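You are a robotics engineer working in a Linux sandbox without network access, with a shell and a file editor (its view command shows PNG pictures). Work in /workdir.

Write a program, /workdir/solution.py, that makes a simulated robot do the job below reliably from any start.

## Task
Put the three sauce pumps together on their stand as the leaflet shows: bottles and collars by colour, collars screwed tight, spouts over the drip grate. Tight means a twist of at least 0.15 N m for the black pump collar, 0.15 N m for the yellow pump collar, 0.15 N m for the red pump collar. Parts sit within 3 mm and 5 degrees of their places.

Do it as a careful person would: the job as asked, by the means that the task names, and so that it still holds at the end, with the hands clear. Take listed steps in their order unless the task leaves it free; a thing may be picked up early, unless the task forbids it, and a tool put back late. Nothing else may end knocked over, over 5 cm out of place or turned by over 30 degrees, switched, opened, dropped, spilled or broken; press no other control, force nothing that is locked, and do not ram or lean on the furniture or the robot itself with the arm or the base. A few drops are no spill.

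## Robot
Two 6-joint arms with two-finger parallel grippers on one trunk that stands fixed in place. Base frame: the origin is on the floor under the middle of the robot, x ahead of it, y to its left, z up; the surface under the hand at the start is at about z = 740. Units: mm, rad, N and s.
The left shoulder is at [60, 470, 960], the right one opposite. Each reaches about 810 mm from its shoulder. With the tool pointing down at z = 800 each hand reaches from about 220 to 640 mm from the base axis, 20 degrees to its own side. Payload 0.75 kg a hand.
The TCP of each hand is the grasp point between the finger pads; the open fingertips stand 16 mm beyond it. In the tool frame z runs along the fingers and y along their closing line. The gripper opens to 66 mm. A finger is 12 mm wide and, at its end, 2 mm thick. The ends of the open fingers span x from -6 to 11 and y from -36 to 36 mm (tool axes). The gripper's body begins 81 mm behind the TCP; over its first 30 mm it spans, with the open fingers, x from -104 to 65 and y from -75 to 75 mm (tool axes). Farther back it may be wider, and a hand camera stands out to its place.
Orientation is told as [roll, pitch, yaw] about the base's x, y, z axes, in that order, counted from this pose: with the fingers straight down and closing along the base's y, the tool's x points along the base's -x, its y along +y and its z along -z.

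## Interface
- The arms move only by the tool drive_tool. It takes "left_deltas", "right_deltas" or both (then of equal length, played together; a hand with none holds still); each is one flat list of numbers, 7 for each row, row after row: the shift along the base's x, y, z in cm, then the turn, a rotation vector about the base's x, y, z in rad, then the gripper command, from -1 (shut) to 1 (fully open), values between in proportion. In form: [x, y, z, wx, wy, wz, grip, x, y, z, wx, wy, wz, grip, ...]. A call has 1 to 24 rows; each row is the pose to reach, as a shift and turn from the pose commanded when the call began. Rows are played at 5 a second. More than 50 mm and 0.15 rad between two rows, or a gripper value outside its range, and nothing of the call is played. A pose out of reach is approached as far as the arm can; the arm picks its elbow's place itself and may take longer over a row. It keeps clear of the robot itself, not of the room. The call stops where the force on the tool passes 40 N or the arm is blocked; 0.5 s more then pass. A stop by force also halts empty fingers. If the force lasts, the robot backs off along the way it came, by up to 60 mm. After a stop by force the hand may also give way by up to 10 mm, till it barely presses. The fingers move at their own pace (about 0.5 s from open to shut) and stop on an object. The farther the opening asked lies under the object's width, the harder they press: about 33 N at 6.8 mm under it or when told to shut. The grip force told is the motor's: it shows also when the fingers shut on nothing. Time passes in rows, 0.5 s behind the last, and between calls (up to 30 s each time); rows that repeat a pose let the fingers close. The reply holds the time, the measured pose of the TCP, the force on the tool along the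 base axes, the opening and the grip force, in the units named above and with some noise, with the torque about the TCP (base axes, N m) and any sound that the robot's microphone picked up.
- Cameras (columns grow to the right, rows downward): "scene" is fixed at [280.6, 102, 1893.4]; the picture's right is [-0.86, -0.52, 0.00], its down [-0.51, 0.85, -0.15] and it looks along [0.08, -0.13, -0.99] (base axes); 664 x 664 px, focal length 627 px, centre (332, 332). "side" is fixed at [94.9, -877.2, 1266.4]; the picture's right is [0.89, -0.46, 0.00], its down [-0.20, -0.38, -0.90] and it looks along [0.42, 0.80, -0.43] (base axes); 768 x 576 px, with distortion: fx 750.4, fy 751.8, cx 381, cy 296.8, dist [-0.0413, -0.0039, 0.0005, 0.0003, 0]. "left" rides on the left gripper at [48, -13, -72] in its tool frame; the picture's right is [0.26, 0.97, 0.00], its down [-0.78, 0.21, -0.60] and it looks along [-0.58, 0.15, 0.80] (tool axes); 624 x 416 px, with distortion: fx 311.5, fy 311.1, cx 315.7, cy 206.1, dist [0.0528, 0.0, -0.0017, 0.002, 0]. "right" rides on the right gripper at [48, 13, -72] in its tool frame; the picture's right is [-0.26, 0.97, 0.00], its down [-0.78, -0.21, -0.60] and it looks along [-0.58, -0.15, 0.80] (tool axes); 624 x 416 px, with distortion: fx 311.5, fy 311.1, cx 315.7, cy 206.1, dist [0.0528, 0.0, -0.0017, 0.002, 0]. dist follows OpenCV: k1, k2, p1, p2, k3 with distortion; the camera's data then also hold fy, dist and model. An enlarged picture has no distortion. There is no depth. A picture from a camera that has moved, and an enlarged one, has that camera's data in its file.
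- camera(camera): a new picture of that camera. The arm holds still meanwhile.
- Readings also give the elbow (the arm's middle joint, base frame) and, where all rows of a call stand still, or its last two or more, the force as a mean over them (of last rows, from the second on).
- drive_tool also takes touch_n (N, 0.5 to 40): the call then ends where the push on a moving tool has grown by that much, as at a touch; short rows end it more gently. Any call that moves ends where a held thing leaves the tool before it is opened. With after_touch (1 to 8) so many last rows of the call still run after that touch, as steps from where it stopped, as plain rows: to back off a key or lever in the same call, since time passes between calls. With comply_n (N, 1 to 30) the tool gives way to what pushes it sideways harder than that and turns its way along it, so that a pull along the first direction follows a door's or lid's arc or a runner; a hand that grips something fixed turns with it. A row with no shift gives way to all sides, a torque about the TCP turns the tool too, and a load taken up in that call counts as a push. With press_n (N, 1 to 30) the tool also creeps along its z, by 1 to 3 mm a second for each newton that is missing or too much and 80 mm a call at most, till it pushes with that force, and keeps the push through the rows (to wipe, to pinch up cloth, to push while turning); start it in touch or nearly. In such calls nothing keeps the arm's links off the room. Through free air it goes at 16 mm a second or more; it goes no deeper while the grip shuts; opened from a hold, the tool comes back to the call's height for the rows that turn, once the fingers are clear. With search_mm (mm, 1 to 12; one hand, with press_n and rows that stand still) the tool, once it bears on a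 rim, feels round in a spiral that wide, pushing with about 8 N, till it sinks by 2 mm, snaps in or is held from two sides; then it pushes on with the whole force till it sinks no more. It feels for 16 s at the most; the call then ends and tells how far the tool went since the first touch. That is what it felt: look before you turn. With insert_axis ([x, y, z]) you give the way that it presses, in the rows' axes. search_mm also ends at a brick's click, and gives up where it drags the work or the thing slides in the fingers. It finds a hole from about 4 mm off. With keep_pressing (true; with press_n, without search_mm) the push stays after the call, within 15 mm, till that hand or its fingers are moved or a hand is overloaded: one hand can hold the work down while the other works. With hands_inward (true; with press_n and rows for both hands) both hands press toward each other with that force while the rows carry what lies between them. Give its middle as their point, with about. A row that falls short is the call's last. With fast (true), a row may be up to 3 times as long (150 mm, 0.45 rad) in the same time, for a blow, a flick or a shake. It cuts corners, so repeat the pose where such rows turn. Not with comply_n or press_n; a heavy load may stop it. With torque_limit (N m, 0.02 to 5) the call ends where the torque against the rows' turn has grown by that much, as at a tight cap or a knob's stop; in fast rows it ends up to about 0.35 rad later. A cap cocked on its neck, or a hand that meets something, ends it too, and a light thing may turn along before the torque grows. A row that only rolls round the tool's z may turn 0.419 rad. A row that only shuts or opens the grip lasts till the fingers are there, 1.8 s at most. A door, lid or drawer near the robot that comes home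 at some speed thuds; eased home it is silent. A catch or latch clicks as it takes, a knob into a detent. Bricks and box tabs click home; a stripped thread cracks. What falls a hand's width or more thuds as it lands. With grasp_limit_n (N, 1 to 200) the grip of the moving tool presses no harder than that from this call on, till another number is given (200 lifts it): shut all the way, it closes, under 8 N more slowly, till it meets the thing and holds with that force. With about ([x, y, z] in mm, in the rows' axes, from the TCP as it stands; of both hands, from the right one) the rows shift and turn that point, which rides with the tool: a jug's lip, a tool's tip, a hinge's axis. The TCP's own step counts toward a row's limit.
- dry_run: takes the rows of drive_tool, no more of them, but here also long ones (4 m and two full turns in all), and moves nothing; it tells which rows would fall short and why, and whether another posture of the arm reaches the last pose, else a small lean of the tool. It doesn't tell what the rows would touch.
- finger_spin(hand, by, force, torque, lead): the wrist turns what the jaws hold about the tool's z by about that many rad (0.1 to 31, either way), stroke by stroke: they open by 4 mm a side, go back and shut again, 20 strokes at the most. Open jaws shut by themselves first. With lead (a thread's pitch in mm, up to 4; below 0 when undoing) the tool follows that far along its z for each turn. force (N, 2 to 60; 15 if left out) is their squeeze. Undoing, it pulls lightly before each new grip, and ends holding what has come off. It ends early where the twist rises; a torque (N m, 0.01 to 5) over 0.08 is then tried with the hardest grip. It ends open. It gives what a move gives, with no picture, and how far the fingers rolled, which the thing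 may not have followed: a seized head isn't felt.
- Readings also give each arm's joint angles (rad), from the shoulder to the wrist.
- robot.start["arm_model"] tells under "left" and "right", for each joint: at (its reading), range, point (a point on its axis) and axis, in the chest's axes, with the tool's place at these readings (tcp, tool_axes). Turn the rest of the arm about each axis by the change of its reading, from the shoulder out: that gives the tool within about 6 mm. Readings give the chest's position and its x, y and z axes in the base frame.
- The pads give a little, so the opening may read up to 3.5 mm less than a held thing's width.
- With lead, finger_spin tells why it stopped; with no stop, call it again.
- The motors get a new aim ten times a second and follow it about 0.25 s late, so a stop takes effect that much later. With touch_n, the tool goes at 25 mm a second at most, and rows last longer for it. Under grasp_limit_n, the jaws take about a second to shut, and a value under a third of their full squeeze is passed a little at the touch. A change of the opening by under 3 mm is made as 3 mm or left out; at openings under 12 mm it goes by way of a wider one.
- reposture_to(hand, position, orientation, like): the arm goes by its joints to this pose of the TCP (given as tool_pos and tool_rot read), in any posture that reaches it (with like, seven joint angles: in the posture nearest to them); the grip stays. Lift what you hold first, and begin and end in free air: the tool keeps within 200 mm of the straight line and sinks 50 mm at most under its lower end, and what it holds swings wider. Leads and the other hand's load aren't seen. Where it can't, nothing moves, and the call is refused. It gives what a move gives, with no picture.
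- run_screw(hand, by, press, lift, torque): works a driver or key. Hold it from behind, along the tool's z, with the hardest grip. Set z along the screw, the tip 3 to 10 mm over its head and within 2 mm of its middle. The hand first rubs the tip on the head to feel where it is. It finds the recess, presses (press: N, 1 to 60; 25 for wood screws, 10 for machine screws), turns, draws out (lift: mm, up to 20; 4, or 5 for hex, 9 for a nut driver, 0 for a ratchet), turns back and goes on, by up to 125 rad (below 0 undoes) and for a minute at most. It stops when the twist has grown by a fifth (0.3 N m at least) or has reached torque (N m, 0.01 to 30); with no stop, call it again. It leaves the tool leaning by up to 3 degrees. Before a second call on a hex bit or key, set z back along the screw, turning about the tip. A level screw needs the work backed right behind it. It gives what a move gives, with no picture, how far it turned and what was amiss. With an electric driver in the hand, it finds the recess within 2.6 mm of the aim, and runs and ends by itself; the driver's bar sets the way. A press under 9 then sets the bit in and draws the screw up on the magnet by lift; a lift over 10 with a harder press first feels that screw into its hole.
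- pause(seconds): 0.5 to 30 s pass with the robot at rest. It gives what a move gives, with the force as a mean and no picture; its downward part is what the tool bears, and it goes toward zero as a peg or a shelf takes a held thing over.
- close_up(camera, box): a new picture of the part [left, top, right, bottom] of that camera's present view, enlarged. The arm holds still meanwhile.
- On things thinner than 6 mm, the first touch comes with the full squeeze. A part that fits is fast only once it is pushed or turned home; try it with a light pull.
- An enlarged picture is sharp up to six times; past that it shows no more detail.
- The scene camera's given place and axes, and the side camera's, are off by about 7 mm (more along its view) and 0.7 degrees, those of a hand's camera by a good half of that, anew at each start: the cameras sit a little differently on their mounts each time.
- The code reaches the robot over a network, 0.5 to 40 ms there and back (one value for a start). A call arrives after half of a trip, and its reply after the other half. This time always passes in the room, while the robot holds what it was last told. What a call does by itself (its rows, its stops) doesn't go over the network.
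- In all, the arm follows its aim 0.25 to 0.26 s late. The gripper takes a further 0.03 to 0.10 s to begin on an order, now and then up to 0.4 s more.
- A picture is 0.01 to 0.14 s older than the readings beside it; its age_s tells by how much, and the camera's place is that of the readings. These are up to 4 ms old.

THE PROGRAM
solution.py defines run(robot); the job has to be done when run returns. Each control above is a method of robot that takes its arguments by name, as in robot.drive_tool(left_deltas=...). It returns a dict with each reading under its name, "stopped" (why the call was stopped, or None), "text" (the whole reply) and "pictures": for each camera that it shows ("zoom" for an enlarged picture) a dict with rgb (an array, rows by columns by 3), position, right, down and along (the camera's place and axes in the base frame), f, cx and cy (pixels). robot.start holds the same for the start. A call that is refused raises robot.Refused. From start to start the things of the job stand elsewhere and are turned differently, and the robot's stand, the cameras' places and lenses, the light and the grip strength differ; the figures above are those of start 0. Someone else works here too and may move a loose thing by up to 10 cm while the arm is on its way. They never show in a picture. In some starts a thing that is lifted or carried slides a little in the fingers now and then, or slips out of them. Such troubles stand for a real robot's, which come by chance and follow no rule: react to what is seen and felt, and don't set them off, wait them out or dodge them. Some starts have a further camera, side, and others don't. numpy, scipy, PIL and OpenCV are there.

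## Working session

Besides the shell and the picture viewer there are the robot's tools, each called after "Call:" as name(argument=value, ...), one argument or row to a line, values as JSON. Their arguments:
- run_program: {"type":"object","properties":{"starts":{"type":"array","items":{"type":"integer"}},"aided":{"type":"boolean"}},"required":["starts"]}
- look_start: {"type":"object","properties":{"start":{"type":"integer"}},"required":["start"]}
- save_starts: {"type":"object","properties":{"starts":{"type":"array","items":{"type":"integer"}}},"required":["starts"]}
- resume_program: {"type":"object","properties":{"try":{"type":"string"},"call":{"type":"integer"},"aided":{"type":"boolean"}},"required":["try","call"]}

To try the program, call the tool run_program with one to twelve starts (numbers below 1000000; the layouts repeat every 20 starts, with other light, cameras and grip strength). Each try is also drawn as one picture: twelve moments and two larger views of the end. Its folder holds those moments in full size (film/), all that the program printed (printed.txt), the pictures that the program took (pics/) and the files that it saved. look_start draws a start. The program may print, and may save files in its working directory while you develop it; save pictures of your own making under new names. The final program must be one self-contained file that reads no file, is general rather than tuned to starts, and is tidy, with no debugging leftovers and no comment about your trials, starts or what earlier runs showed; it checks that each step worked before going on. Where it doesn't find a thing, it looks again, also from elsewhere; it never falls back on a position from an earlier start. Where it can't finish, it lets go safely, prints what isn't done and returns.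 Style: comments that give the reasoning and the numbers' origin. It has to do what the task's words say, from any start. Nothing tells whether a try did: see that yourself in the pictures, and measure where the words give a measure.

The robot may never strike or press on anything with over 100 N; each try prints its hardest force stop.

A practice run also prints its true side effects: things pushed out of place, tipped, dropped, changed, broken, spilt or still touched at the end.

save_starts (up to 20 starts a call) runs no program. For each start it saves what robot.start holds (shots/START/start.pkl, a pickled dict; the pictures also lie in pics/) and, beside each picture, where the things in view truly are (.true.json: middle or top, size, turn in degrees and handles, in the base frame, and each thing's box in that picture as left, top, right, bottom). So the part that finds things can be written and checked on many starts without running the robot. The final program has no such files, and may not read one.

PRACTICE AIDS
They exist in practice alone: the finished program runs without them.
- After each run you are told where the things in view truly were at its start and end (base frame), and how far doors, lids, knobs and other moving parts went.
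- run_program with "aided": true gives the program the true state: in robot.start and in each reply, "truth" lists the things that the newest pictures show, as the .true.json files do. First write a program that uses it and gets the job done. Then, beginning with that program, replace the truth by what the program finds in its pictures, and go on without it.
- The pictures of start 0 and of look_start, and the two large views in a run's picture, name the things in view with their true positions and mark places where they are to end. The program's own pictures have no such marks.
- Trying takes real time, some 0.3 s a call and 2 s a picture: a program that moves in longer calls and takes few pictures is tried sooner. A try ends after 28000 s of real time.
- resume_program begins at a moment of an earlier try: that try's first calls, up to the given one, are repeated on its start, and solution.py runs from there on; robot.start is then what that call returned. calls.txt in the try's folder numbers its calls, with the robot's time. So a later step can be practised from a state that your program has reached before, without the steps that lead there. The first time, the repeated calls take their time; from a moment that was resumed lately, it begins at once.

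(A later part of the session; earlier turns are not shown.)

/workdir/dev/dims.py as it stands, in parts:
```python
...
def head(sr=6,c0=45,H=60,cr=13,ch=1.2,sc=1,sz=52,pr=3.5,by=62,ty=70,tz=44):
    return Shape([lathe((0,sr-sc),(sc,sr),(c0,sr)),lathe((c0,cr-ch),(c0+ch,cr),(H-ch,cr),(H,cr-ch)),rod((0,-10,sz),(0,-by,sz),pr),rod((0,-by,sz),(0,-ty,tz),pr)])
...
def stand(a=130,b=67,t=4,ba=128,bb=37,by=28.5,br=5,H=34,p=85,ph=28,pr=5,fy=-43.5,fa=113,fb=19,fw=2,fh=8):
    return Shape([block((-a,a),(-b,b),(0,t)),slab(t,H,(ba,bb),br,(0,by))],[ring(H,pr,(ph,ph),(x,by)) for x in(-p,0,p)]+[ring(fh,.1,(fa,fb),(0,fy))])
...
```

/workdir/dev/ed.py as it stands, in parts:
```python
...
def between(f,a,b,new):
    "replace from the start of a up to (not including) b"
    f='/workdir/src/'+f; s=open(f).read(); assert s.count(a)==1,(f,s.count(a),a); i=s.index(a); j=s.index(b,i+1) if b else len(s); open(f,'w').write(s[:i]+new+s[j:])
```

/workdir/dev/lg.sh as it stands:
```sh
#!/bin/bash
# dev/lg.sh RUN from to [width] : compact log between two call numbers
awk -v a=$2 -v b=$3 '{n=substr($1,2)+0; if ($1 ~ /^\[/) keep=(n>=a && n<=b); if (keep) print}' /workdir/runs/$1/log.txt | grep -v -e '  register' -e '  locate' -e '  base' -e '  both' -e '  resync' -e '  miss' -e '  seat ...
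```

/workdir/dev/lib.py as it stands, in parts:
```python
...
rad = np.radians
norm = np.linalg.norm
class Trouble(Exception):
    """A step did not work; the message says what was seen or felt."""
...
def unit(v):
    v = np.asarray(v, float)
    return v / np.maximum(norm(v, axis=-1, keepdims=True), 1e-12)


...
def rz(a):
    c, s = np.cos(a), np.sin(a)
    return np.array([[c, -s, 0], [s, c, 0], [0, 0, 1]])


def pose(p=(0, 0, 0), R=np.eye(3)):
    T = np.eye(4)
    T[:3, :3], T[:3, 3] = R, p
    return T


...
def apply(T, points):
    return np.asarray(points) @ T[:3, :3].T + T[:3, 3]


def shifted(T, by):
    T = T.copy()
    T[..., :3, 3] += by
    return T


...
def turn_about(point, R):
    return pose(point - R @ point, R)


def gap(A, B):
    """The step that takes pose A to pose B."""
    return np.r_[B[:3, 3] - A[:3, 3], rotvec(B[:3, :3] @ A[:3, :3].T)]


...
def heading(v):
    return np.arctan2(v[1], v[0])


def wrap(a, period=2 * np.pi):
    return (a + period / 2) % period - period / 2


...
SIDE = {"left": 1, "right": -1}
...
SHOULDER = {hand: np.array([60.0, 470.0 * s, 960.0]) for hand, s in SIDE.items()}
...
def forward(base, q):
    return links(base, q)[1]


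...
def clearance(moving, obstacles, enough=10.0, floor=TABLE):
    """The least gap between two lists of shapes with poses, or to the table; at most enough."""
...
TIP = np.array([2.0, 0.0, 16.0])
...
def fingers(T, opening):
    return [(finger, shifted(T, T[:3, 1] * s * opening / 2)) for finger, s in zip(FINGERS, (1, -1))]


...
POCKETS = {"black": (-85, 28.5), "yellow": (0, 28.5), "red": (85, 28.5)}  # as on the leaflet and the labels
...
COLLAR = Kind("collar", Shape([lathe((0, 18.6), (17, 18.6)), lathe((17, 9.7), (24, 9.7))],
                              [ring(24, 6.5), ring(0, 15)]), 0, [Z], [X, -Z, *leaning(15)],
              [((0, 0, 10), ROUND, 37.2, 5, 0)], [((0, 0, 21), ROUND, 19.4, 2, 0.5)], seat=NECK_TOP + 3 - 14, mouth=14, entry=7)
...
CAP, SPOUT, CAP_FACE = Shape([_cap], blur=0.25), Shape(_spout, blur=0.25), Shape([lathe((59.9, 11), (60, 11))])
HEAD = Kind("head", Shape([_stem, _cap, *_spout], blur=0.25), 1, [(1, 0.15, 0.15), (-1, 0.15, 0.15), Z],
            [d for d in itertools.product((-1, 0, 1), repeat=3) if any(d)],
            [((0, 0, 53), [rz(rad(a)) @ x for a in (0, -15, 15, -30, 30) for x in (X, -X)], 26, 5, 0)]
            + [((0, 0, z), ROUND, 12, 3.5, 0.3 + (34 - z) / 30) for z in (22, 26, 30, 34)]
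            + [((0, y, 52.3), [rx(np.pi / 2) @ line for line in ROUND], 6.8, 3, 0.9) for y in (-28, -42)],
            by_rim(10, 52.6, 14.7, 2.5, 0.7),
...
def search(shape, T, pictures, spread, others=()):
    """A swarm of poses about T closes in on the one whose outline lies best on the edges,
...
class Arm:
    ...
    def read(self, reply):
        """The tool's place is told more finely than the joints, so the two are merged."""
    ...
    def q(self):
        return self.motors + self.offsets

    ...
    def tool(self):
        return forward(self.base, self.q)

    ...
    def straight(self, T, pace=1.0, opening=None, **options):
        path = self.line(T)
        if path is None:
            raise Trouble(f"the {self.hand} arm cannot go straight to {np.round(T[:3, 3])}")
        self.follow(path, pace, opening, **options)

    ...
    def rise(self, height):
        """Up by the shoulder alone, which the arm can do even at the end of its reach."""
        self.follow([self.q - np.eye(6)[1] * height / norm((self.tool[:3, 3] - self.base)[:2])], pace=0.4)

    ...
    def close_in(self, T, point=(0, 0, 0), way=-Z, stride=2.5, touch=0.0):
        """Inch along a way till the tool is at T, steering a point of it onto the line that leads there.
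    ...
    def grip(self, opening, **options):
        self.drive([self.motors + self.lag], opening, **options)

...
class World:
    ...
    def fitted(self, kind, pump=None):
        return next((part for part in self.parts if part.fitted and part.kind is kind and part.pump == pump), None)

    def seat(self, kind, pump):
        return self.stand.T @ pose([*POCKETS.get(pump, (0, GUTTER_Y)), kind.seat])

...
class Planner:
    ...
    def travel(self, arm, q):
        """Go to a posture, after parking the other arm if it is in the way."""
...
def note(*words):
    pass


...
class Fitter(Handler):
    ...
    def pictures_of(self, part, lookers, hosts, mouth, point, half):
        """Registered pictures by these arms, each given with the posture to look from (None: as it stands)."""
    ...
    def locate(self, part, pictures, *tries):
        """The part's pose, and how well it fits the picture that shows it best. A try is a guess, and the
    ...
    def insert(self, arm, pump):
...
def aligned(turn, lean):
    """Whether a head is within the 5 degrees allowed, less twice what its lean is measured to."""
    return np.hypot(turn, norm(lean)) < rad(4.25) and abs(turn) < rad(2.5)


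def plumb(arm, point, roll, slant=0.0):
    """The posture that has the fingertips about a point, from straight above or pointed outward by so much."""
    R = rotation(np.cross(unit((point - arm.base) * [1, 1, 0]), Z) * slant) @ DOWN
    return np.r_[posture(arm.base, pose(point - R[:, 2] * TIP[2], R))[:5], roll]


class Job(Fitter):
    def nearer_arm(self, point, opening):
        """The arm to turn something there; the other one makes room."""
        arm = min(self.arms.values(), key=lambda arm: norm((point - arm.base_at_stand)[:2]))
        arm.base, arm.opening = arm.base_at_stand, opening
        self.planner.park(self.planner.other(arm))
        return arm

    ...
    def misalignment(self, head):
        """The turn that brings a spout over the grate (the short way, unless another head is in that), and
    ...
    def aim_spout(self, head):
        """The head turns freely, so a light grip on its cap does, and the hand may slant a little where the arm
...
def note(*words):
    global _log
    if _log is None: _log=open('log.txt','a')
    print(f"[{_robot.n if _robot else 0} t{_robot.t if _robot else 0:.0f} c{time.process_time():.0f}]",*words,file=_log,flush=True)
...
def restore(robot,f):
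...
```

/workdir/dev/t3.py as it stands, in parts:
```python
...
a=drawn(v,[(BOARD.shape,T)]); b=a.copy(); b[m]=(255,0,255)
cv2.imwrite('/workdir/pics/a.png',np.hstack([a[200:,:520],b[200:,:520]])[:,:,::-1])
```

```bash
cd /workdir/dev; cat > hl5.py <<'E'
from off import *
import re,ast,collections
rows=[]
for s in (142,147,149,150,151,154,156,157,158):
    run=f'058_start{s}'; L=open(f'/workdir/runs/{run}/log.txt').read().split('\n'); TR={int(l.split()[0][1:]):l for l in open(f'/workdir/runs/{run}/trace.txt')}
    me=collections.defaultdict(list)
    for l in L:
        m=re.search(r'check head spout (\w+) \S+ (\S+) (\S+) \[(.*?)\]( TRUE (.*))?',l)
        if m and abs(float(m[2]))<10: me[m[1]].append([float(x) for x in m[4].split()])
    for p in POCKETS:
        f=glob.glob(f'/workdir/runs/{run}/state/*collar-{p}.pkl')[0]; n=int(os.path.basename(f)[:4])
        job,_=restore(None,f); w=job.world; neck=w.seat(COLLAR,p)[:3,3]
        arm=min(job.arms.values(),key=lambda a:norm((neck-a.base_at_stand)[:2])); R=w.stand.T[:3,:3]
        pos=lambda k: np.array(ast.literal_eval(re.search(r'[lr]:(\[.*?\])',TR[k])[1]))
        grips=[k for k in range(n-70,n) if re.search(r"grasp_limit_n': (17|25)",TR[k])]; opens=[k for k in range(n-70,n) if "grasp_limit_n': 200" in TR[k]]
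        # last stroke that began with a 17 N grip
        g=[k for k in grips if "': 17" in TR[k]][-1]; o=[k for k in opens if k>g][0]; o0=[k for k in opens if k<g][-1]
        # told-to-true shift at the last look
        sh=arm.tool[:3,3]-forward(SHOULDER[arm.hand],arm.motors)[:3,3]
        at=lambda k:(pos(k)+sh-neck)@R
        m=np.array(me[p]); lean=[np.percentile(m[:,0],70),np.median(m[:,1])]
        d=unit((neck-arm.base)*[1,1,0])@R
        print(s,p.ljust(6),arm.hand[0],'radial',d[:2],'snap from',at(o0-2)[:2].round(1),'to',at(o0-1)[:2].round(1),'grip',at(g).round(1),'end',at(o-1).round(1),'lean',np.round(lean,1))
        rows.append([*at(o0-1)[:2],*at(g)[:2],*at(o-1)[:2],*d[:2],*(d[:2]*SIDE[arm.hand]),*lean])
r=np.array(rows); print(np.corrcoef(r.T)[-2:])
E
python3 hl5.py
```

```text
142 black  l radial [0.55 0.83] snap from [ 1.1 -1.6] to [1.9 2.8] grip [ 1.5  1.3 25.8] end [ 1.7  1.3 24.7] lean [ 4.1 -0.6]
142 yellow r radial [-0.93  0.37] snap from [ 1.1 -0.5] to [-0.2  1. ] grip [ 3.2 -1.  23. ] end [ 2.6 -1.7 22.2] lean [ 3.5 -2.4]
142 red    r radial [-0.9   0.43] snap from [-1.5 -3.1] to [-3.2 -1.1] grip [-0.2 -3.  24.4] end [-0.1 -3.8 22.7] lean [ 3.7 -0.5]
147 black  l radial [ 0.93 -0.36] snap from [0.  1.6] to [0.4 3.5] grip [-1.9  2.6 25. ] end [-2.1  1.6 23.9] lean [6.1 0.7]
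147 yellow l radial [ 0.95 -0.3 ] snap from [0.1 2.9] to [-1.   3.5] grip [-1.   1.9 23.6] end [-2.8  4.8 22.3] lean [ 4.5 -0. ]
147 red    l radial [ 0.97 -0.26] snap from [-2.3  2.6] to [-2.8  3.5] grip [-2.4  1.4 26.6] end [-1.3  1.5 25.7] lean [3.  0.6]
149 black  l radial [0.71 0.71] snap from [ 0.2 -0.5] to [1.3 2. ] grip [ 0.6  0.8 25. ] end [ 0.8 -0.1 23.9] lean [5.2 0.1]
149 yellow l radial [0.78 0.62] snap from [1.6 0.2] to [2.5 4. ] grip [ 2.   0.6 26.6] end [-2.   0.  26.9] lean [3.4 0.4]
149 red    r radial [-0.75  0.66] snap from [-0.4 -1.2] to [-1.   0.4] grip [-2.6 -0.2 22.3] end [-2.4  0.5 21. ] lean [2.4 1.5]
150 black  l radial [0.15 0.99] snap from [ 0.2 -1.3] to [0.1 2.8] grip [ 0.6 -1.4 23.3] end [ 0.5 -1.9 22.1] lean [7.5 0.4]
150 yellow l radial [0.29 0.96] snap from [-0.4 -2.6] to [-0.3  1.2] grip [-0.2 -1.7 25.3] end [ 0.4 -2.5 23.5] lean [5.9 0.1]
150 red    r radial [-1.    0.02] snap from [ 0.2 -0.2] to [0.2 0.4] grip [ 0.6 -2.  23.3] end [-0.3 -1.6 22. ] lean [3.4 0.3]
151 black  l radial [0.71 0.7 ] snap from [-1.1  0.1] to [-0.4  2.9] grip [-0.8 -1.3 24.2] end [-2.  -1.  22.5] lean [4.8 0.7]Traceback (most recent call last):
  File "/workdir/dev/hl5.py", line 23, in <module>
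    print(s,p.ljust(6),arm.hand[0],'radial',d[:2],'snap from',at(o0-2)[:2].round(1),'to',at(o0-1)[:2].round(1),'grip',at(g).round(1),'end',at(o-1).round(1),'lean',np.round(lean,1))
                                                                                         ~~^^^^^^
  File "/workdir/dev/hl5.py", line 20, in <lambda>
    at=lambda k:(pos(k)+sh-neck)@R
                 ~~~^^^
  File "/workdir/dev/hl5.py", line 14, in <lambda>
    pos=lambda k: np.array(ast.literal_eval(re.search(r'[lr]:(\[.*?\])',TR[k])[1]))
                                            ~~~~~~~~~~~~~~~~~~~~~~~~~~~~~~~~~~^^^
TypeError: 'NoneType' object is not subscriptable
```

```bash
cd /workdir/dev; sed -i "s/pos=lambda k: np.array(ast.literal_eval(re.search(r'\[lr\]:(\\\\\[.\*?\\\\\])',TR\[k\])\[1\]))/pos=lambda k: np.array(ast.literal_eval(m[1])) if (m:=re.search(r'[lr]:(\\\\[.*?\\\\])',TR[k])) else pos(k-1)/" hl5.py; grep -n "pos=lambda" hl5.py; python3 hl5.py 2>&1 | tail -19
```

```text
14:        pos=lambda k: np.array(ast.literal_eval(m[1])) if (m:=re.search(r'[lr]:(\[.*?\])',TR[k])) else pos(k-1)
150 yellow l radial [0.29 0.96] snap from [-0.4 -2.6] to [-0.3  1.2] grip [-0.2 -1.7 25.3] end [ 0.4 -2.5 23.5] lean [5.9 0.1]
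150 red    r radial [-1.    0.02] snap from [ 0.2 -0.2] to [0.2 0.4] grip [ 0.6 -2.  23.3] end [-0.3 -1.6 22. ] lean [3.4 0.3]
151 black  l radial [0.71 0.7 ] snap from [-1.1  0.1] to [-0.4  2.9] grip [-0.8 -1.3 24.2] end [-2.  -1.  22.5] lean [4.8 0.7]
151 yellow l radial [0.78 0.62] snap from [-2.6  0.9] to [-2.6  0.9] grip [ 0.9  0.3 22.6] end [ 2.1 -0.1 22. ] lean [3.4 0.4]
151 red    r radial [-0.8  0.6] snap from [ 3.7 -2.2] to [ 2.2 -0.2] grip [ 2.9 -2.7 25.7] end [ 1.  -1.1 24.5] lean [3.2 0.1]
154 black  r radial [-0.46 -0.89] snap from [2.3 0.4] to [2.6 4.3] grip [ 0.4  1.5 22.1] end [ 3.2  2.9 21. ] lean [5.  0.8]
154 yellow r radial [-0.32 -0.95] snap from [0.1 1.7] to [0.2 5.6] grip [ 0.1  1.4 24.6] end [ 0.6  2.  23.8] lean [5.  0.2]
154 red    r radial [-0.17 -0.98] snap from [1.  1.6] to [1.  5.3] grip [-0.1  2.3 24.4] end [ 0.8  2.6 22.8] lean [5.2 0.2]
156 black  r radial [0.56 0.83] snap from [ 0.4 -0.6] to [0.4 3.5] grip [-0.8 -0.9 25.7] end [-0.7 -1.1 24.4] lean [4.5 0.3]
156 yellow r radial [0.67 0.74] snap from [0.4 0.5] to [1.  4.7] grip [-0.3 -0.2 24.7] end [ 0.2 -0.2 23.4] lean [5.6 0.2]
156 red    r radial [0.75 0.66] snap from [-0.3 -0.5] to [0.6 2.2] grip [-0.8 -0.3 23.9] end [-0.7 -0.7 23. ] lean [ 3.9 -0.5]
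157 black  l radial [0.73 0.69] snap from [ 1.2 -0.9] to [2.8 3. ] grip [ 1.6 -2.2 21.8] end [ 0.7 -1.  20.8] lean [ 4.1 -0.5]
157 yellow r radial [-0.83  0.55] snap from [2.5 0.1] to [1.9 1.5] grip [ 4.3  0.3 25.4] end [ 4.  -1.1 24. ] lean [ 3.6 -0.6]
157 red    r radial [-0.77  0.63] snap from [ 3.2 -0.7] to [2.7 1. ] grip [ 4.4 -1.6 24.2] end [ 3.4 -1.7 22.8] lean [ 2.1 -0.7]
158 black  l radial [ 0.21 -0.98] snap from [-0.4  1.5] to [-2.   5.1] grip [ 0.2  0.8 26.2] end [ 0.1 -0.5 24.9] lean [2.6 0. ]
158 yellow l radial [ 0.37 -0.93] snap from [-0.3 -0.8] to [-2.2  3.2] grip [-0.4  0.1 24.7] end [-0.4 -0.2 23.7] lean [4.3 2.3]
158 red    l radial [ 0.49 -0.87] snap from [-0.1 -1. ] to [-2.2  2.5] grip [ 0.8  0.4 21.8] end [ 0.1 -0.2 20.5] lean [ 2.7 -2.8]
[[ 0.16  0.36 -0.28  0.15 -0.09  0.12  0.3   0.09 -0.33  0.52  1.    0.26]
 [-0.06  0.21 -0.51  0.16 -0.38  0.24  0.17 -0.08 -0.06  0.13  0.26  1.  ]]
```

```bash
cd /workdir; cat src/b_shapes.py | sed -n 95,170p; ls runs/058_start150/state | tail -12; tail -3 runs/058_start150/calls.txt | cut -c1-200;  sed -n 1378,1382p runs/058_start150/calls.txt | cut -c1-200
```

```text
    def showing(self, eye):
        """The running length, as seen from there, of the edges that face the eye or bound the shape."""
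        a, b, first, second = self.edges.transpose(1, 0, 2)
        sight = unit(eye - a)
        facing = (first * sight).sum(1) > 0, (second * sight).sum(1) > 0
        return np.cumsum(self.weights * norm(np.cross(b - a, sight), axis=1) * ((facing[0] != facing[1]) | (self.sharp & facing[0])))

    def outline(self, eye, count):
        """Points and directions of the edges that show from there, evenly spread as seen."""
        a, b, ends = self.edges[:, 0], self.edges[:, 1], self.showing(eye)
        at = (np.arange(count) + 0.5) * ends[-1] / count
        which = np.searchsorted(ends, at)
        starts = np.r_[0, ends][which]
        along = (b - a)[which]
        points = a[which] + along * ((at - starts) / (ends[which] - starts))[:, None]
        seen = ~self.hides(eye, points)
        return points[seen], unit(along[seen])


def lowest(shape, T):
    return (T[..., 2, None, :3] * shape.corners).sum(-1).min(-1) + T[..., 2, 3]


def clearance(moving, obstacles, enough=10.0, floor=TABLE):
    """The least gap between two lists of shapes with poses, or to the table; at most enough."""
    least, radii = enough, np.array([other.radius for other, _ in obstacles])
    middles = np.reshape([place[:3, :3] @ other.middle + place[:3, 3] for other, place in obstacles], (-1, 3))
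    for shape, T in moving:
        least = min(least, (shape.corners @ T[2, :3]).min() + T[2, 3] - floor)
        back = inverse(T)
        beyond = norm(np.maximum(np.abs(apply(back, middles) - shape.middle) - shape.half, 0), axis=1) - radii
        for other, place in itertools.compress(obstacles, beyond < max(least, 0)):
            into = back @ place
            pairs = (shape, other, into), (other, shape, inverse(into))
            if all(np.all(np.abs(apply(M, b.middle) - a.middle) < a.half + np.abs(M[:3, :3]) @ b.half + least) for a, b, M in pairs):
                for a, b, M in pairs:
                    points = apply(M, b.skin)
                    points = points[np.all(np.abs(points - a.middle) < a.half + max(least, 0), axis=1)]
                    least = min(least, a.distance(points).min(initial=least))
    return least


# The hand in its tool frame, as measured in pictures of it: a finger, which tapers to its tip,
# and the slide's housing with the camera, the block opposite that, and the wrist.
TIP = np.array([2.0, 0.0, 16.0])
_tip, _root = block((-5, 9), (0, 2.5), [16]), block((-24, 31), (7, 31), [-62])
_edges = [np.vstack([_tip + (_root - _tip) * share for share in (0, 0.12, 0.3, 0.55, 1)]) * [1, s, 1] for s in (1, -1)]
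FINGERS = [Shape([points]) for points in _edges]
PALM = Shape([block((-35, 37), (-76, 76), (-112, -62)), block((36, 68), (-28, 28), (-110, -74)),
              block((-112, -35), (-33, 33), (-140, -82)), block((-45, 45), (-40, 40), (-235, -112))])
ARM_TUBE = Shape([block((-30, FOREARM + 30), (-38, 38), (-35, 35))])
TRUNK = Shape([block((-300, 180), (-610, 610), (780, 845))])  # the platform that carries the arms, with 12 mm to spare


def fingers(T, opening):
    return [(finger, shifted(T, T[:3, 1] * s * opening / 2)) for finger, s in zip(FINGERS, (1, -1))]


def gripper(T, opening):
    return [*fingers(T, opening), (PALM, T)]


def may_fit(tools, openings, obstacles, least):
    """A quick sieve for many tool poses: whether points on the hand's edges keep that gap."""
    if len(tools) > 3000:  # in portions, to save memory
        return np.concatenate([may_fit(tools[k:k + 3000], openings[k:k + 3000], obstacles, least) for k in range(0, len(tools), 3000)])
    sides = np.repeat([Y / 2, -Y / 2, 0 * Y], [*map(len, _edges), len(PALM.corners)], 0)
    points = (np.vstack([*_edges, PALM.corners]) + openings[:, None, None] * sides) @ tools[:, :3, :3].transpose(0, 2, 1) + tools[:, None, :3, 3]
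    good = points[..., 2].min(1) >= TABLE + least
    for shape, T in obstacles:
        near = np.flatnonzero(good & (norm(tools[:, :3, 3] - apply(T, shape.middle), axis=1) < shape.radius + 190))
        local = apply(inverse(T), points[near])
        rows, columns = np.nonzero(np.all(np.abs(local - shape.middle) < shape.half + least, -1))
        good[near[rows[shape.distance(local[rows, columns]) < least]]] = False
    return good
1189_head-black.pkl
1207_above.pkl
1244_in.pkl
1290_head-yellow.pkl
1313_above.pkl
1352_in.pkl
1379_head-red.pkl
1402_head-black.pkl
1441_head-yellow.pkl
1641_head-black.pkl
1717_head-yellow.pkl
1740_head-black.pkl
1744 2459.5 s pause
1745 2460.5 s pause
1746 2460.6 s camera
1378 1958.8 s drive_tool
1379 1958.8 s close_up
1380 1959.3 s close_up
1381 1959.9 s close_up
1382 1960.4 s close_up
```

```bash
cd /workdir; cat src/a_geometry.py | sed -n 1,185p
```

```text
import contextlib
import dataclasses
import functools
import itertools

import cv2
import numpy as np
from scipy.optimize import least_squares
from scipy.spatial import ConvexHull
from scipy.spatial.transform import Rotation

cv2.setNumThreads(1)

# ---------------------------------------------------------------------------
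# Poses are 4 x 4 matrices in the base frame; lengths in mm, angles in rad.
# ---------------------------------------------------------------------------

X, Y, Z = np.eye(3)
DOWN = np.diag([-1.0, 1.0, -1.0])  # the tool's axes at orientation [0, 0, 0]
TABLE = 740.0                      # height of the table top, from the robot's description
rad = np.radians
norm = np.linalg.norm


class Trouble(Exception):
    """A step did not work; the message says what was seen or felt."""


class NoWay(Trouble):
    """An arm has not been moved, because no way was clear."""


def unit(v):
    v = np.asarray(v, float)
    return v / np.maximum(norm(v, axis=-1, keepdims=True), 1e-12)


def rotation(vector):
    return cv2.Rodrigues(np.asarray(vector, float))[0]


def rotvec(R):
    return Rotation.from_matrix(R).as_rotvec()


def rx(a):
    c, s = np.cos(a), np.sin(a)
    return np.array([[1, 0, 0], [0, c, -s], [0, s, c]])


def ry(a):
    c, s = np.cos(a), np.sin(a)
    return np.array([[c, 0, s], [0, 1, 0], [-s, 0, c]])


def rz(a):
    c, s = np.cos(a), np.sin(a)
    return np.array([[c, -s, 0], [s, c, 0], [0, 0, 1]])


def pose(p=(0, 0, 0), R=np.eye(3)):
    T = np.eye(4)
    T[:3, :3], T[:3, 3] = R, p
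    return T


def inverse(T):
    return pose(-T[:3, :3].T @ T[:3, 3], T[:3, :3].T)


def apply(T, points):
    return np.asarray(points) @ T[:3, :3].T + T[:3, 3]


def shifted(T, by):
    T = T.copy()
    T[..., :3, 3] += by
    return T


def backed(T, distance):
    """A tool pose drawn back along the fingers."""
    return shifted(T, -distance * T[..., :3, 2])


def nudged(T, step):
    """T shifted by step[:3] and turned about its own origin by step[3:] (base axes)."""
    return pose(T[:3, 3] + step[:3], rotation(step[3:]) @ T[:3, :3])


def turn_about(point, R):
    return pose(point - R @ point, R)


def gap(A, B):
    """The step that takes pose A to pose B."""
    return np.r_[B[:3, 3] - A[:3, 3], rotvec(B[:3, :3] @ A[:3, :3].T)]


def frame(z, x):
    """Axes with this z, and with x as near to the given one as can be."""
    z = unit(z)
    y = unit(np.cross(z, x))
    return np.stack([np.cross(y, z), y, z], -1)


def angle(a, b):
    return np.arccos(np.clip(unit(a) @ unit(b), -1, 1))


def heading(v):
    return np.arctan2(v[1], v[0])


def wrap(a, period=2 * np.pi):
    return (a + period / 2) % period - period / 2


# ---------------------------------------------------------------------------
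# Kinematics. The lengths and ranges are those of robot.start["arm_model"].
# Joint vectors leave out the fixed third reading, and the left arm's mirrored
# joints are negated, so that one set of formulas serves both arms.
# ---------------------------------------------------------------------------

SIDE = {"left": 1, "right": -1}
MIRROR = {"left": np.array([-1, 1, 1, -1, 1, -1]), "right": np.ones(6)}
SHOULDER = {hand: np.array([60.0, 470.0 * s, 960.0]) for hand, s in SIDE.items()}
UPPER_ARM = np.array([59.55, 0.0, 300.0])
FOREARM, HAND = 300.0, 199.8
# The waist could turn farther, but past 1.95 rad the arm would meet the mast behind it.
LOWEST = np.array([-1.85, -1.815, 0.035, -3.054, -1.833, -3.054])
HIGHEST = np.array([1.85, 1.222, 3.107, 3.054, 2.199, 3.054])
WRIST_TO_TOOL = ry(np.pi / 2)


def links(base, q):
    """The poses of the forearm (at the elbow, x along it) and of the tool, for a shoulder at base."""
    R = rz(q[0]) @ ry(q[1])
    forearm = pose(base + R @ UPPER_ARM, R @ ry(q[2] - np.pi / 2))
    R = forearm[:3, :3] @ rx(q[3]) @ ry(q[4]) @ rx(q[5])
    return forearm, pose(apply(forearm, X * FOREARM) + R[:, 0] * HAND, R @ WRIST_TO_TOOL)


def forward(base, q):
    return links(base, q)[1]


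def posture(base, T):
    """The joint vectors, elbow up and wrist bent down, for tool poses; NaN out of reach."""
    wrist = T[..., :3, 3] - T[..., :3, 2] * HAND - base
    out, span, upper = norm(wrist[..., :2], axis=-1), norm(wrist, axis=-1), norm(UPPER_ARM)
    span = np.where((span > 60) & (span < upper + FOREARM - 1), span, np.nan)
    rise = np.arctan2(wrist[..., 2], out) + np.arccos((upper**2 + span**2 - FOREARM**2) / (2 * upper * span))
    pitch = np.arctan2(upper * np.sin(rise) - wrist[..., 2], out - upper * np.cos(rise))
    waist, shoulder = np.arctan2(wrist[..., 1], wrist[..., 0]), np.arctan2(UPPER_ARM[2], UPPER_ARM[0]) - rise
    along = np.stack([np.cos(waist) * np.cos(pitch), np.sin(waist) * np.cos(pitch), -np.sin(pitch)], -1)
    across = np.stack([-np.sin(waist), np.cos(waist), 0 * waist], -1)
    M = np.stack([along, across, np.cross(along, across)], -2) @ T[..., :3, :3] @ WRIST_TO_TOOL.T
    return np.stack([waist, shoulder, pitch - shoulder + np.pi / 2, np.arctan2(M[..., 1, 0], -M[..., 2, 0]),
                     np.arccos(np.clip(M[..., 0, 0], -1, 1)), np.arctan2(M[..., 0, 1], M[..., 0, 2])], -1)


def posture_near(base, T, like):
    return like + wrap(posture(base, T) - like)


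def jacobian(q, point=(0, 0, 0)):
    """How a point of the tool shifts, and how the tool turns, with each joint."""
    T = forward(0, q) @ pose(point)
    return np.column_stack([gap(T, forward(0, q + 1e-5 * d) @ pose(point)) / 1e-5 for d in np.eye(6)])


def workable(q, spare=0.08):
    """Inside the ranges, and clear of the stretched elbow and of the straight wrist,
    where small moves of the tool need large ones of the joints."""
    return (np.all((q > LOWEST + spare) & (q < HIGHEST - spare), -1)
            & (q[..., 2] > 0.36 + spare) & (q[..., 4] > 0.17 + spare))


def strain(q, spare=0.12):
    """A cost that grows toward those bounds, and with a twisted wrist."""
    twists = np.abs(q[..., [3, 5]])
    cost = (3 * np.maximum(0.85 - q[..., 2], 0) + 3 * np.maximum(0.6 - q[..., 4], 0)
            + 2 * np.maximum(twists - 2.5, 0).sum(-1) + twists @ [0.1, 0.03])
    return np.where(workable(q, spare), cost, np.inf)
```

```bash
cd /workdir; cat > dev/e_heads.py <<'E'
import sys; sys.path.insert(0,'/workdir/dev')
from ed import *
between('j_job','def aligned(turn, lean):','def plumb(','''def aligned(turn, lean):
    """Whether a head is within the 5 degrees allowed, less twice the 0.5 that it is measured to."""
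    return np.hypot(turn, norm(lean)) < rad(4)


''')
between('j_job','    def aim_spout(self, head):','    # -- the whole','''    def aim_spout(self, head):
        """Turn a head by its cap, on which a light grip does, and then straighten it. That holds only
        till the stand is shaken, so it waits until all heads are in."""
        seat, hosts = self.world.seat(HEAD, head.pump), self.hosts(HEAD, head.pump)
        cap, all_in = apply(seat, Z * 48), all(self.world.fitted(HEAD, pump) for pump in POCKETS)
        for _ in range(6):
            by, lean = self.misalignment(head)
            turning = abs(by) > 0.12  # else the spout passes between the fingers where it is to be
            if aligned(by, lean) or not (turning or all_in):
                head.done = True
                return
            arm, by = self.nearer_arm(cap, 50), np.clip(by, -2.5, 2.5) * turning
            # The hand slants where the arm would else be stretched.
            reach = max(norm((apply(seat, -Y * out) - arm.base)[:2]) for out in (0, 50 * (not turning)))
            slant, line = np.clip((reach - 550) / 200, 0, 0.35), (head.T if turning else seat)[:3, 0]
            roll = by / 2 + wrap(heading(forward(0, plumb(arm, cap, 0, slant))[:3, 1]) - heading(line) - by / 2, np.pi)
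            self.planner.travel(arm, plumb(arm, cap + Z * 22, roll, slant))
            T, score = self.locate(head, self.pictures_of(head, [(arm, None)], hosts, seat[:3, 3], cap, 70), (head.T, [1.2, 1.2, 3], 1.5))
            high = Z * (T - seat)[2, 3] * (score > 0.25)
            note("  cap", round(score, 2), high[2:], round(slant, 2), turning)
            if turning:
                arm.close_in(forward(arm.base, plumb(arm, cap + high, roll, slant)), stride=3)
                arm.grip(0, grasp_limit_n=6)
                if 23 < arm.width < 28:
                    arm.roll(arm.q[5] - by)
                    head.T = turn_about(cap, rz(by)) @ head.T
            else:
                self.straighten(arm, shifted(seat, high))
            arm.grip(50, grasp_limit_n=200)
            arm.rise(25)
        raise Trouble(f"the head of the {head.pump} pump does not stay upright with its spout over the grate")

    def straighten(self, arm, seat):
        """The spout's weight makes a head lean by 3 to 6 degrees in its play, and one that is gripped falls
        back when it is let go. So the fingers straddle the spout, push the cap back till the stem's foot has
        slid to the front of the barrel, and ease off; friction keeps the foot there. Then they centre the spout."""
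        R, back = arm.tool[:3, :3], seat[:3, 1]

        def at(y, z=45):
            return pose(apply(seat, [0, y, z]) - R @ TIP, R)

        touch = next(y for y in np.arange(-35, 0, 0.5) if clearance(fingers(at(y), 14), [(CAP, seat)], 1) <= 0)
        arm.straight(at(touch - 13, 68), pace=0.4, opening=26)
        arm.close_in(at(touch - 13), TIP, stride=4)
        arm.grip(14)
        # The stem's play ends 1 to 3 mm behind the upright, and then the bottle tips along by up to 5 mm.
        left = arm.close_in(at(touch + 4.5), TIP, back, stride=3)
        note("  pushed", touch, round(left, 1), gap(at(touch + 4.5), arm.tool)[:3] @ seat[:3, :3], arm.width)
        arm.close_in(at(touch - 5), TIP, -back, stride=1.5)
        arm.close_in(at(-50), TIP, -back, stride=6)
        arm.grip(8.5)
        note("  centred", gap(at(-50), arm.tool)[:3] @ seat[:3, :3], arm.width)

''')
E
cat dev/ed.py; python3 dev/e_heads.py; cat dev/t10.py; cat build.sh
```

```text
def sub(f,a,b):
    f='/workdir/src/'+f; s=open(f).read(); assert s.count(a)==1,(f,s.count(a),a); open(f,'w').write(s.replace(a,b))
def between(f,a,b,new):
    "replace from the start of a up to (not including) b"
    f='/workdir/src/'+f; s=open(f).read(); assert s.count(a)==1,(f,s.count(a),a); i=s.index(a); j=s.index(b,i+1) if b else len(s); open(f,'w').write(s[:i]+new+s[j:])
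from off import *
lib.note=lambda *a:print(*a); lib.show=lambda *a:None
run='053_start108'
job,_=state(run,1604)
(P,),shapes,world=unshow(f'/workdir/runs/{run}/show/1604_spout.pkl')
job.scene.picture=lambda *a:P
def drive(self,c,opening=None,**o):
    self.rows(c); self.motors=c[-1]-self.lag; self.opening=self.opening if opening is None else opening; self.width=self.opening or getattr(self,'want',25)
    self.reply={self.hand+'_wrist_force':[0,0,0],self.hand+'_torque':[0,0,next(TW)],'stopped':None,'t':0}
TW=itertools.repeat(0.05)
Arm.drive=drive; Arm.make_sure=lambda s:None
def together(m):
    for a,c in m.items(): a.motors=c[-1]-a.offsets
lib.follow_together=together
job.pictures_of=lambda *a:[]; job.locate=lambda part,*a:(part.T,0.5)
h=job.world.fitted(HEAD,'yellow')
try: job.aim_spout(h)
except Trouble as t: print(t)
job.review(); print(job.open_steps())
for a in job.arms.values(): a.want=37
c=job.world.fitted(COLLAR,'yellow'); c.turned=0
TW=itertools.chain([.05]*45,[.22]*40,itertools.repeat(.35))
job.screw(c); print(c.done,c.turned)
#!/bin/bash
# ./build.sh            -> final solution.py (dev lines stripped); ./build.sh exp.py -> dev solution with experiment
cd /workdir
cat src/*.py dev/devtools.py > dev/lib.py
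if [ -z "$1" ]; then python3 dev/strip.py > solution.py; else cat dev/lib.py "$@" > solution.py; fi
python3 -m py_compile solution.py && rm -rf __pycache__Traceback (most recent call last):
  File "/workdir/dev/e_heads.py", line 3, in <module>
    between('j_job','def aligned(turn, lean):','def plumb(','''def aligned(turn, lean):
    ~~~~~~~^^^^^^^^^^^^^^^^^^^^^^^^^^^^^^^^^^^^^^^^^^^^^^^^^^^^^^^^^^^^^^^^^^^^^^^^^^^^
        """Whether a head is within the 5 degrees allowed, less twice the 0.5 that it is measured to."""
        ^^^^^^^^^^^^^^^^^^^^^^^^^^^^^^^^^^^^^^^^^^^^^^^^^^^^^^^^^^^^^^^^^^^^^^^^^^^^^^^^^^^^^^^^^^^^^^^^
    ...<2 lines>...
    
    
    ''')
    ^^^^
  File "/workdir/dev/ed.py", line 5, in between
    f='/workdir/src/'+f; s=open(f).read(); assert s.count(a)==1,(f,s.count(a),a); i=s.index(a); j=s.index(b,i+1) if b else len(s); open(f,'w').write(s[:i]+new+s[j:])
                           ~~~~^^^
FileNotFoundError: [Errno 2] No such file or directory: '/workdir/src/j_job'
```

```bash
cd /workdir; dev/lg.sh 058_start143 690 790 175; sed -n 735,790p runs/058_start143/trace.txt | cut -c1-150
```

```text
[690] identify [0.43 0.42 0.42 0.42 0.41 0.41 0.4 0.39]
[690] look spring right 2 0.43 [ 393.51 -307.07 751.39] [-0.2 -0.61 0.76] [ 3.39 -6.84 -11.55 -46.17 -83.39 21.95]
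[690] tie [-0.19 7.14 8.17] 0.81 [-3.51 -7.81 -2.2 ]
[690] take spring right cost 0.76 tool [ 392.83 -301.44 776.27] [ 0. 0. -1.] grasp [ 0. 9.57 24.79] 32.0 0.0
[692] recheck spring 0.63 [ 1.03 -0.46 0.4 -4.44 -2.71 -3.22]
[700] width 10.6 of 12.0
[707] observer 3.2976018742509074
[707] CHECKPOINT above 707
[711] sight spring to seat [ 5.34 -1.58 -51.03 -7.11 -9.1 -0.24] TRUE [([-87.0, 28.0, 142.0], -53.0, 35)]
[716] sight spring to seat [ -2.48 -0.37 -48.28 -8.79 0.62 0.13] TRUE [([-85.2, 33.0, 137.0], -48.0, 31)]
[725] down 11.5 [(2.5, 0.3, 15.3, 4), (2.0, -3.0, 16.7, -1), (-0.3, -0.8, 14.5, -1), (0.6, -0.4, 12.9, 0), (0.8, 0.6, 13.2, 3), (0.2, 0.4, 7.1, 2), (-1.1, -1.2, -0.1, 0), (0.0
[727] sight spring to seat [ -3.35 -2.06 -31.48 -4.73 3.03 -0.09] TRUE [([-88.2, 33.9, 123.0], -45.0, 24)]
[727] depth 1.5
[734] rub 12.5 [-3.32 -2. -0. ]
[736] sight spring to seat [ -2.76 2.66 -35.6 -0.95 4.49 0.09] TRUE [([-83.2, 32.1, 125.0], -48.0, 20)]
[736] depth -2.6
[738] rub 12.8 [-2.71 2.67 -0. ]
[740] sight spring to seat [ -2.95 -5.06 -34.7 -6.61 5.47 -0.26] TRUE [([-89.1, 30.9, 122.0], -48.0, 21)]
[740] depth -1.7
[743] rub 36.6 [-2.89 -4.98 -0. ]
[745] TROUBLE fit_part the spring is not in the fingers as it was ['fit_part', 'advance', 'insert', 'put_in', 'sunk', 'sight']
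[748] TROUBLE fit_part stopped in row 4 (right hand): the force on the tool passed its limit at 40 N (the readings are from after the stop); the commanded pose is now the meas
[751] TROUBLE fit_part stopped in row 4 (right hand): the force on the tool passed its limit at 40 N (the readings are from after the stop); the commanded pose is now the meas
[754] TROUBLE fit_part stopped in row 4 (right hand): the force on the tool passed its limit at 40 N (the readings are from after the stop); the commanded pose is now the meas
[757] TROUBLE fit_part stopped in row 4 (right hand): the force on the tool passed its limit at 40 N (the readings are from after the stop); the commanded pose is now the meas
[760] TROUBLE fit_part stopped in row 3 (right hand): the force on the tool passed its limit at 40 N (the readings are from after the stop); the commanded pose is now the meas
[763] TROUBLE fit_part stopped in row 3 (right hand): the force on the tool passed its limit at 40 N (the readings are from after the stop); the commanded pose is now the meas
[766] TROUBLE fit_part stopped in row 2 (right hand): the force on the tool passed its limit at 40 N (the readings are from after the stop); the commanded pose is now the meas
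[769] TROUBLE fit_part stopped in row 5 (right hand): the force on the tool passed its limit at 40 N (the readings are from after the stop); the commanded pose is now the meas
[773] TROUBLE fit_part the left arm fell short ['survey', 'park', 'follow_together', 'heed']
[776] TROUBLE fit_part the right arm fell short ['free_hands', 'lift', 'lift', 'rise', 'follow', 'drive', 'heed']
[779] TROUBLE fit_part the right arm fell short ['free_hands', 'lift', 'lift', 'rise', 'follow', 'drive', 'heed']
[782] TROUBLE fit_part the right arm fell short ['free_hands', 'lift', 'lift', 'rise', 'follow', 'drive', 'heed']
[785] TROUBLE fit_part the right arm fell short ['free_hands', 'lift', 'lift', 'rise', 'follow', 'drive', 'heed']
[785] GIVEUP it went wrong time after time
#735 t1204.2 close_up {'camera': 'right'}   
#736 t1204.2 close_up {'camera': 'left'}   
#737 t1205.5 drive_tool {'right_deltas': 1} r:[400.6, 120.9, 890.9] F[9.6, 16.3, 1.5] w10.6  []
#738 t1209.0 drive_tool {'right_deltas': 15} r:[398.7, 124.3, 892.4] F[14.4, 23.0, -1.6] w10.6  []
#739 t1209.0 close_up {'camera': 'right'}   
#740 t1209.0 close_up {'camera': 'left'}   
#741 t1210.2 drive_tool {'right_deltas': 1} r:[399.8, 125.5, 890.7] F[13.0, 20.1, 2.8] w10.6  []
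#742 t1213.7 drive_tool {'right_deltas': 15} r:[396.4, 123.0, 890.8] F[18.8, 28.9, 0.7] w10.6  []
#743 t1214.8 drive_tool {'right_deltas': 3} r:[393.9, 116.1, 916.4] F[-10.4, -16.3, 2.3] w10.6  []
#744 t1214.8 close_up {'camera': 'right'}   
#745 t1214.8 close_up {'camera': 'left'}   
#746 t1216.2 pause {'seconds': 0.5}  stopped (right hand): the force on the tool passed its limit at 40 N (the readings are from after the stop); the 
#747 t1217.2 pause {'seconds': 0.5}   ['stops so far: 1, the hardest at 40 N']
#748 t1218.4 drive_tool {'right_deltas': 5} r:[391.0, 110.5, 925.1] F[6.8, 10.6, 0.4] w10.2 stopped in row 4 (right hand): the force on the tool passe
#749 t1219.4 pause {'seconds': 0.5}   ['stops so far: 2, the hardest at 40 N']
#750 t1220.4 pause {'seconds': 0.5}   ['stops so far: 2, the hardest at 40 N']
#751 t1221.7 drive_tool {'right_deltas': 5} r:[388.2, 106.0, 954.8] F[-15.6, -25.7, -7.0] w10.2 stopped in row 4 (right hand): the force on the tool p
#752 t1222.3 pause {'seconds': 0.5}  stopped (right hand): the force on the tool passed its limit at 40 N (the readings are from after the stop); the 
#753 t1223.3 pause {'seconds': 0.5}   ['stops so far: 4, the hardest at 40 N']
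#754 t1224.5 drive_tool {'right_deltas': 5} r:[386.6, 102.6, 976.5] F[-8.9, -14.0, -2.2] w10.2 stopped in row 4 (right hand): the force on the tool pa
#755 t1225.2 pause {'seconds': 0.5}  stopped (right hand): the force on the tool passed its limit at 40 N (the readings are from after the stop); the 
#756 t1226.2 pause {'seconds': 0.5}   ['stops so far: 6, the hardest at 40 N']
#757 t1227.4 drive_tool {'right_deltas': 5} r:[384.0, 96.2, 967.6] F[9.4, 13.5, 1.4] w10.2 stopped in row 4 (right hand): the force on the tool passed
#758 t1228.4 pause {'seconds': 0.5}   ['stops so far: 7, the hardest at 40 N']
#759 t1229.4 pause {'seconds': 0.5}   ['stops so far: 7, the hardest at 40 N']
#760 t1230.3 drive_tool {'right_deltas': 5} r:[380.7, 91.4, 978.7] F[-11.8, -19.8, -7.2] w10.2 stopped in row 3 (right hand): the force on the tool pa
#761 t1231.3 pause {'seconds': 0.5}   ['stops so far: 8, the hardest at 40 N']
#762 t1232.3 pause {'seconds': 0.5}   ['stops so far: 8, the hardest at 40 N']
#763 t1233.3 drive_tool {'right_deltas': 5} r:[379.8, 89.3, 979.0] F[-1.4, -2.0, -1.4] w10.2 stopped in row 3 (right hand): the force on the tool pass
#764 t1234.3 pause {'seconds': 0.5}   ['stops so far: 9, the hardest at 40 N']
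#765 t1235.3 pause {'seconds': 0.5}   ['stops so far: 9, the hardest at 40 N']
#766 t1236.1 drive_tool {'right_deltas': 5} r:[378.4, 86.5, 971.2] F[7.5, 13.3, 1.7] w10.2 stopped in row 2 (right hand): the force on the tool passed
#767 t1237.1 pause {'seconds': 0.5}   ['stops so far: 10, the hardest at 40 N']
#768 t1238.1 pause {'seconds': 0.5}   ['stops so far: 10, the hardest at 40 N']
#769 t1239.6 drive_tool {'right_deltas': 5} r:[375.8, 82.2, 1005.0] F[6.1, 9.9, 1.6] w10.2 stopped in row 5 (right hand): the force on the tool passed
#770 t1240.6 pause {'seconds': 0.5}   ['stops so far: 11, the hardest at 40 N']
#771 t1241.6 pause {'seconds': 0.5}   ['stops so far: 11, the hardest at 40 N']
#772 t1243.1 drive_tool {'right_deltas': 5} r:[372.8, 74.2, 1052.1] F[-2.5, -3.7, -8.9] w10.2  ['stops so far: 11, the hardest at 40 N']
#773 t1243.9 drive_tool {'left_deltas': 24, 'right_deltas': 24} l:[477.8, 227.9, 901.5] F[15.3, -3.8, -5.7] w65.9 r:[379.6, 74.5, 1071.4] F[-0.4, 2.5,
#774 t1245.0 pause {'seconds': 0.5}   ['stops so far: 11, the hardest at 40 N']
#775 t1246.0 pause {'seconds': 0.5}   ['stops so far: 11, the hardest at 40 N']
#776 t1247.5 drive_tool {'right_deltas': 6} r:[373.3, 62.3, 1138.4] F[1.1, 2.1, -4.4] w10.2  ['right hand out of reach, approached as far as the arm c
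#777 t1248.5 pause {'seconds': 0.5}   ['stops so far: 11, the hardest at 40 N']
#778 t1249.5 pause {'seconds': 0.5}   ['stops so far: 11, the hardest at 40 N']
#779 t1250.8 drive_tool {'right_deltas': 6} r:[363.3, 45.5, 1195.4] F[0.7, 1.5, -3.4] w10.2  ['right hand out of reach, approached as far as the arm c
#780 t1251.8 pause {'seconds': 0.5}   ['stops so far: 11, the hardest at 40 N']
#781 t1252.8 pause {'seconds': 0.5}   ['stops so far: 11, the hardest at 40 N']
#782 t1253.9 drive_tool {'right_deltas': 6} r:[355.2, 32.1, 1235.1] F[1.3, 1.9, -4.9] w10.2  ['right hand out of reach, approached as far as the arm c
#783 t1254.9 pause {'seconds': 0.5}   ['stops so far: 11, the hardest at 40 N']
#784 t1255.9 pause {'seconds': 0.5}   ['stops so far: 11, the hardest at 40 N']
#785 t1257.4 drive_tool {'right_deltas': 6} r:[337.1, 2.2, 1300.9] F[2.0, 0.0, -0.8] w10.2  ['right hand out of reach, approached as far as the arm ca
#786 t1258.4 pause {'seconds': 0.5}   ['stops so far: 11, the hardest at 40 N']
#787 t1259.4 pause {'seconds': 0.5}   ['stops so far: 11, the hardest at 40 N']
#788 t1261.2 drive_tool {'right_deltas': 6} r:[314.7, -34.1, 1359.1] F[1.0, 1.6, -2.5] w10.2  ['stops so far: 11, the hardest at 40 N']
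#789 t1262.0 reposture_to {'hand': 'right', 'position': [308.2124167867901, -42.694198282004464, 1372.3520673464013]} r:[316.4, -31.7, 1354.7] F[1.2, 
#790 t1267.4 drive_tool {'right_deltas': 24} r:[634.0, -295.6, 992.7] F[-3.6, -1.0, 1.9] w10.2  ['stops so far: 11, the hardest at 40 N']
```

```bash
cd /workdir; sed -i "s/'j_job'/'j_job.py'/" dev/e_heads.py; python3 dev/e_heads.py; awk '{n=substr($1,2)+0; if (n>=660 && n<=745) print}' runs/058_start143/log.txt | grep -E "locate|look|recheck|both|TROUBLE|take|width" | cut -c1-170; ls runs/058_start143/show | grep -E "^0(6[6-9]|7)" | grep jpg | tr '\n' ' '; python3 - <<'E'
import cv2,numpy as np,glob
fs=['0690_look','0692_recheck','0711_locate','0716_locate','0727_locate']
ims=[]
for f in fs:
    im=cv2.imread(f'/workdir/runs/058_start143/show/{f}.jpg')
    for k in range(im.shape[1]//624):
        p=im[58:358,k*624+162:k*624+462].copy(); cv2.putText(p,f,(3,15),0,.5,(0,255,0)); ims.append(p)
while len(ims)%3: ims.append(0*ims[0])
cv2.imwrite('/workdir/pics/a.png',np.vstack([np.hstack(ims[k:k+3]) for k in range(0,len(ims),3)]))
E
```

```text
[667 t1109 c182] look spring right 3 0.12 [ 430.1  -344.96  759.06] [ 0. -0.  1.] [  2.23 -11.85  -9.06 -85.61  66.41 -69.86]
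[667 t1109 c182] TROUBLE fit_part the spring is not where it was seen ['fit_part', 'advance', 'fetch', 'look_at', 'miss']
[690 t1147 c191] look spring right 2 0.43 [ 393.51 -307.07  751.39] [-0.2  -0.61  0.76] [  3.39  -6.84 -11.55 -46.17 -83.39  21.95]
[690 t1147 c191] take spring right cost 0.76 tool [ 392.83 -301.44  776.27] [ 0.  0. -1.] grasp [ 0.    9.57 24.79] 32.0 0.0
[692 t1154 c192] recheck spring 0.63 [ 1.03 -0.46  0.4  -4.44 -2.71 -3.22]
[692 t1154 c192]   both [ 0.74 -0.88 -0.24 -6.48 -1.76 -2.85]
[700 t1161 c192]   width 10.6 of 12.0
[711 t1184 c193]   locate spring [0.41 0.3  0.41 0.87] [-6.8   0.88 -1.67  6.73  9.17  0.49]
[716 t1188 c193]   locate spring [0.49 0.32 0.58 0.83] [ 0.14  1.28 -2.19  8.62 -0.46  0.13]
[727 t1195 c194]   locate spring [0.59 0.24 0.63 0.75] [ 0.83  1.25 -0.21  4.46 -2.63 -0.05]
[736 t1204 c194]   locate spring [0.59 0.38 0.69 0.86] [ 1.35  1.31  2.41  0.51 -3.94 -0.07]
[740 t1209 c195]   locate spring [0.6  0.34 0.8  0.62] [ 0.3   0.82 -1.49  4.65 -0.48  0.41]
[745 t1215 c195]   locate spring [0.37 0.06] [-1.01  2.59 -3.    0.35  2.03  0.21]
[745 t1215 c195]   locate spring [0.24 0.31] [ 3.81  1.3  -8.81 -4.99 -3.78 -0.5 ]
[745 t1215 c195]   locate spring [0.2  0.61] [ -1.07   0.64 -17.48  -6.28  12.7   -0.11]
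[745 t1215 c195] TROUBLE fit_part the spring is not in the fingers as it was ['fit_part', 'advance', 'insert', 'put_in', 'sunk', 'sight']
0660_bore.jpg 0667_look.jpg 0686_bore.jpg 0690_look.jpg 0692_recheck.jpg 0711_locate.jpg 0716_locate.jpg 0727_locate.jpg 0736_locate.jpg 0740_locate.jpg 0744_unregistered.jpg 0745_locate.jpg 
```

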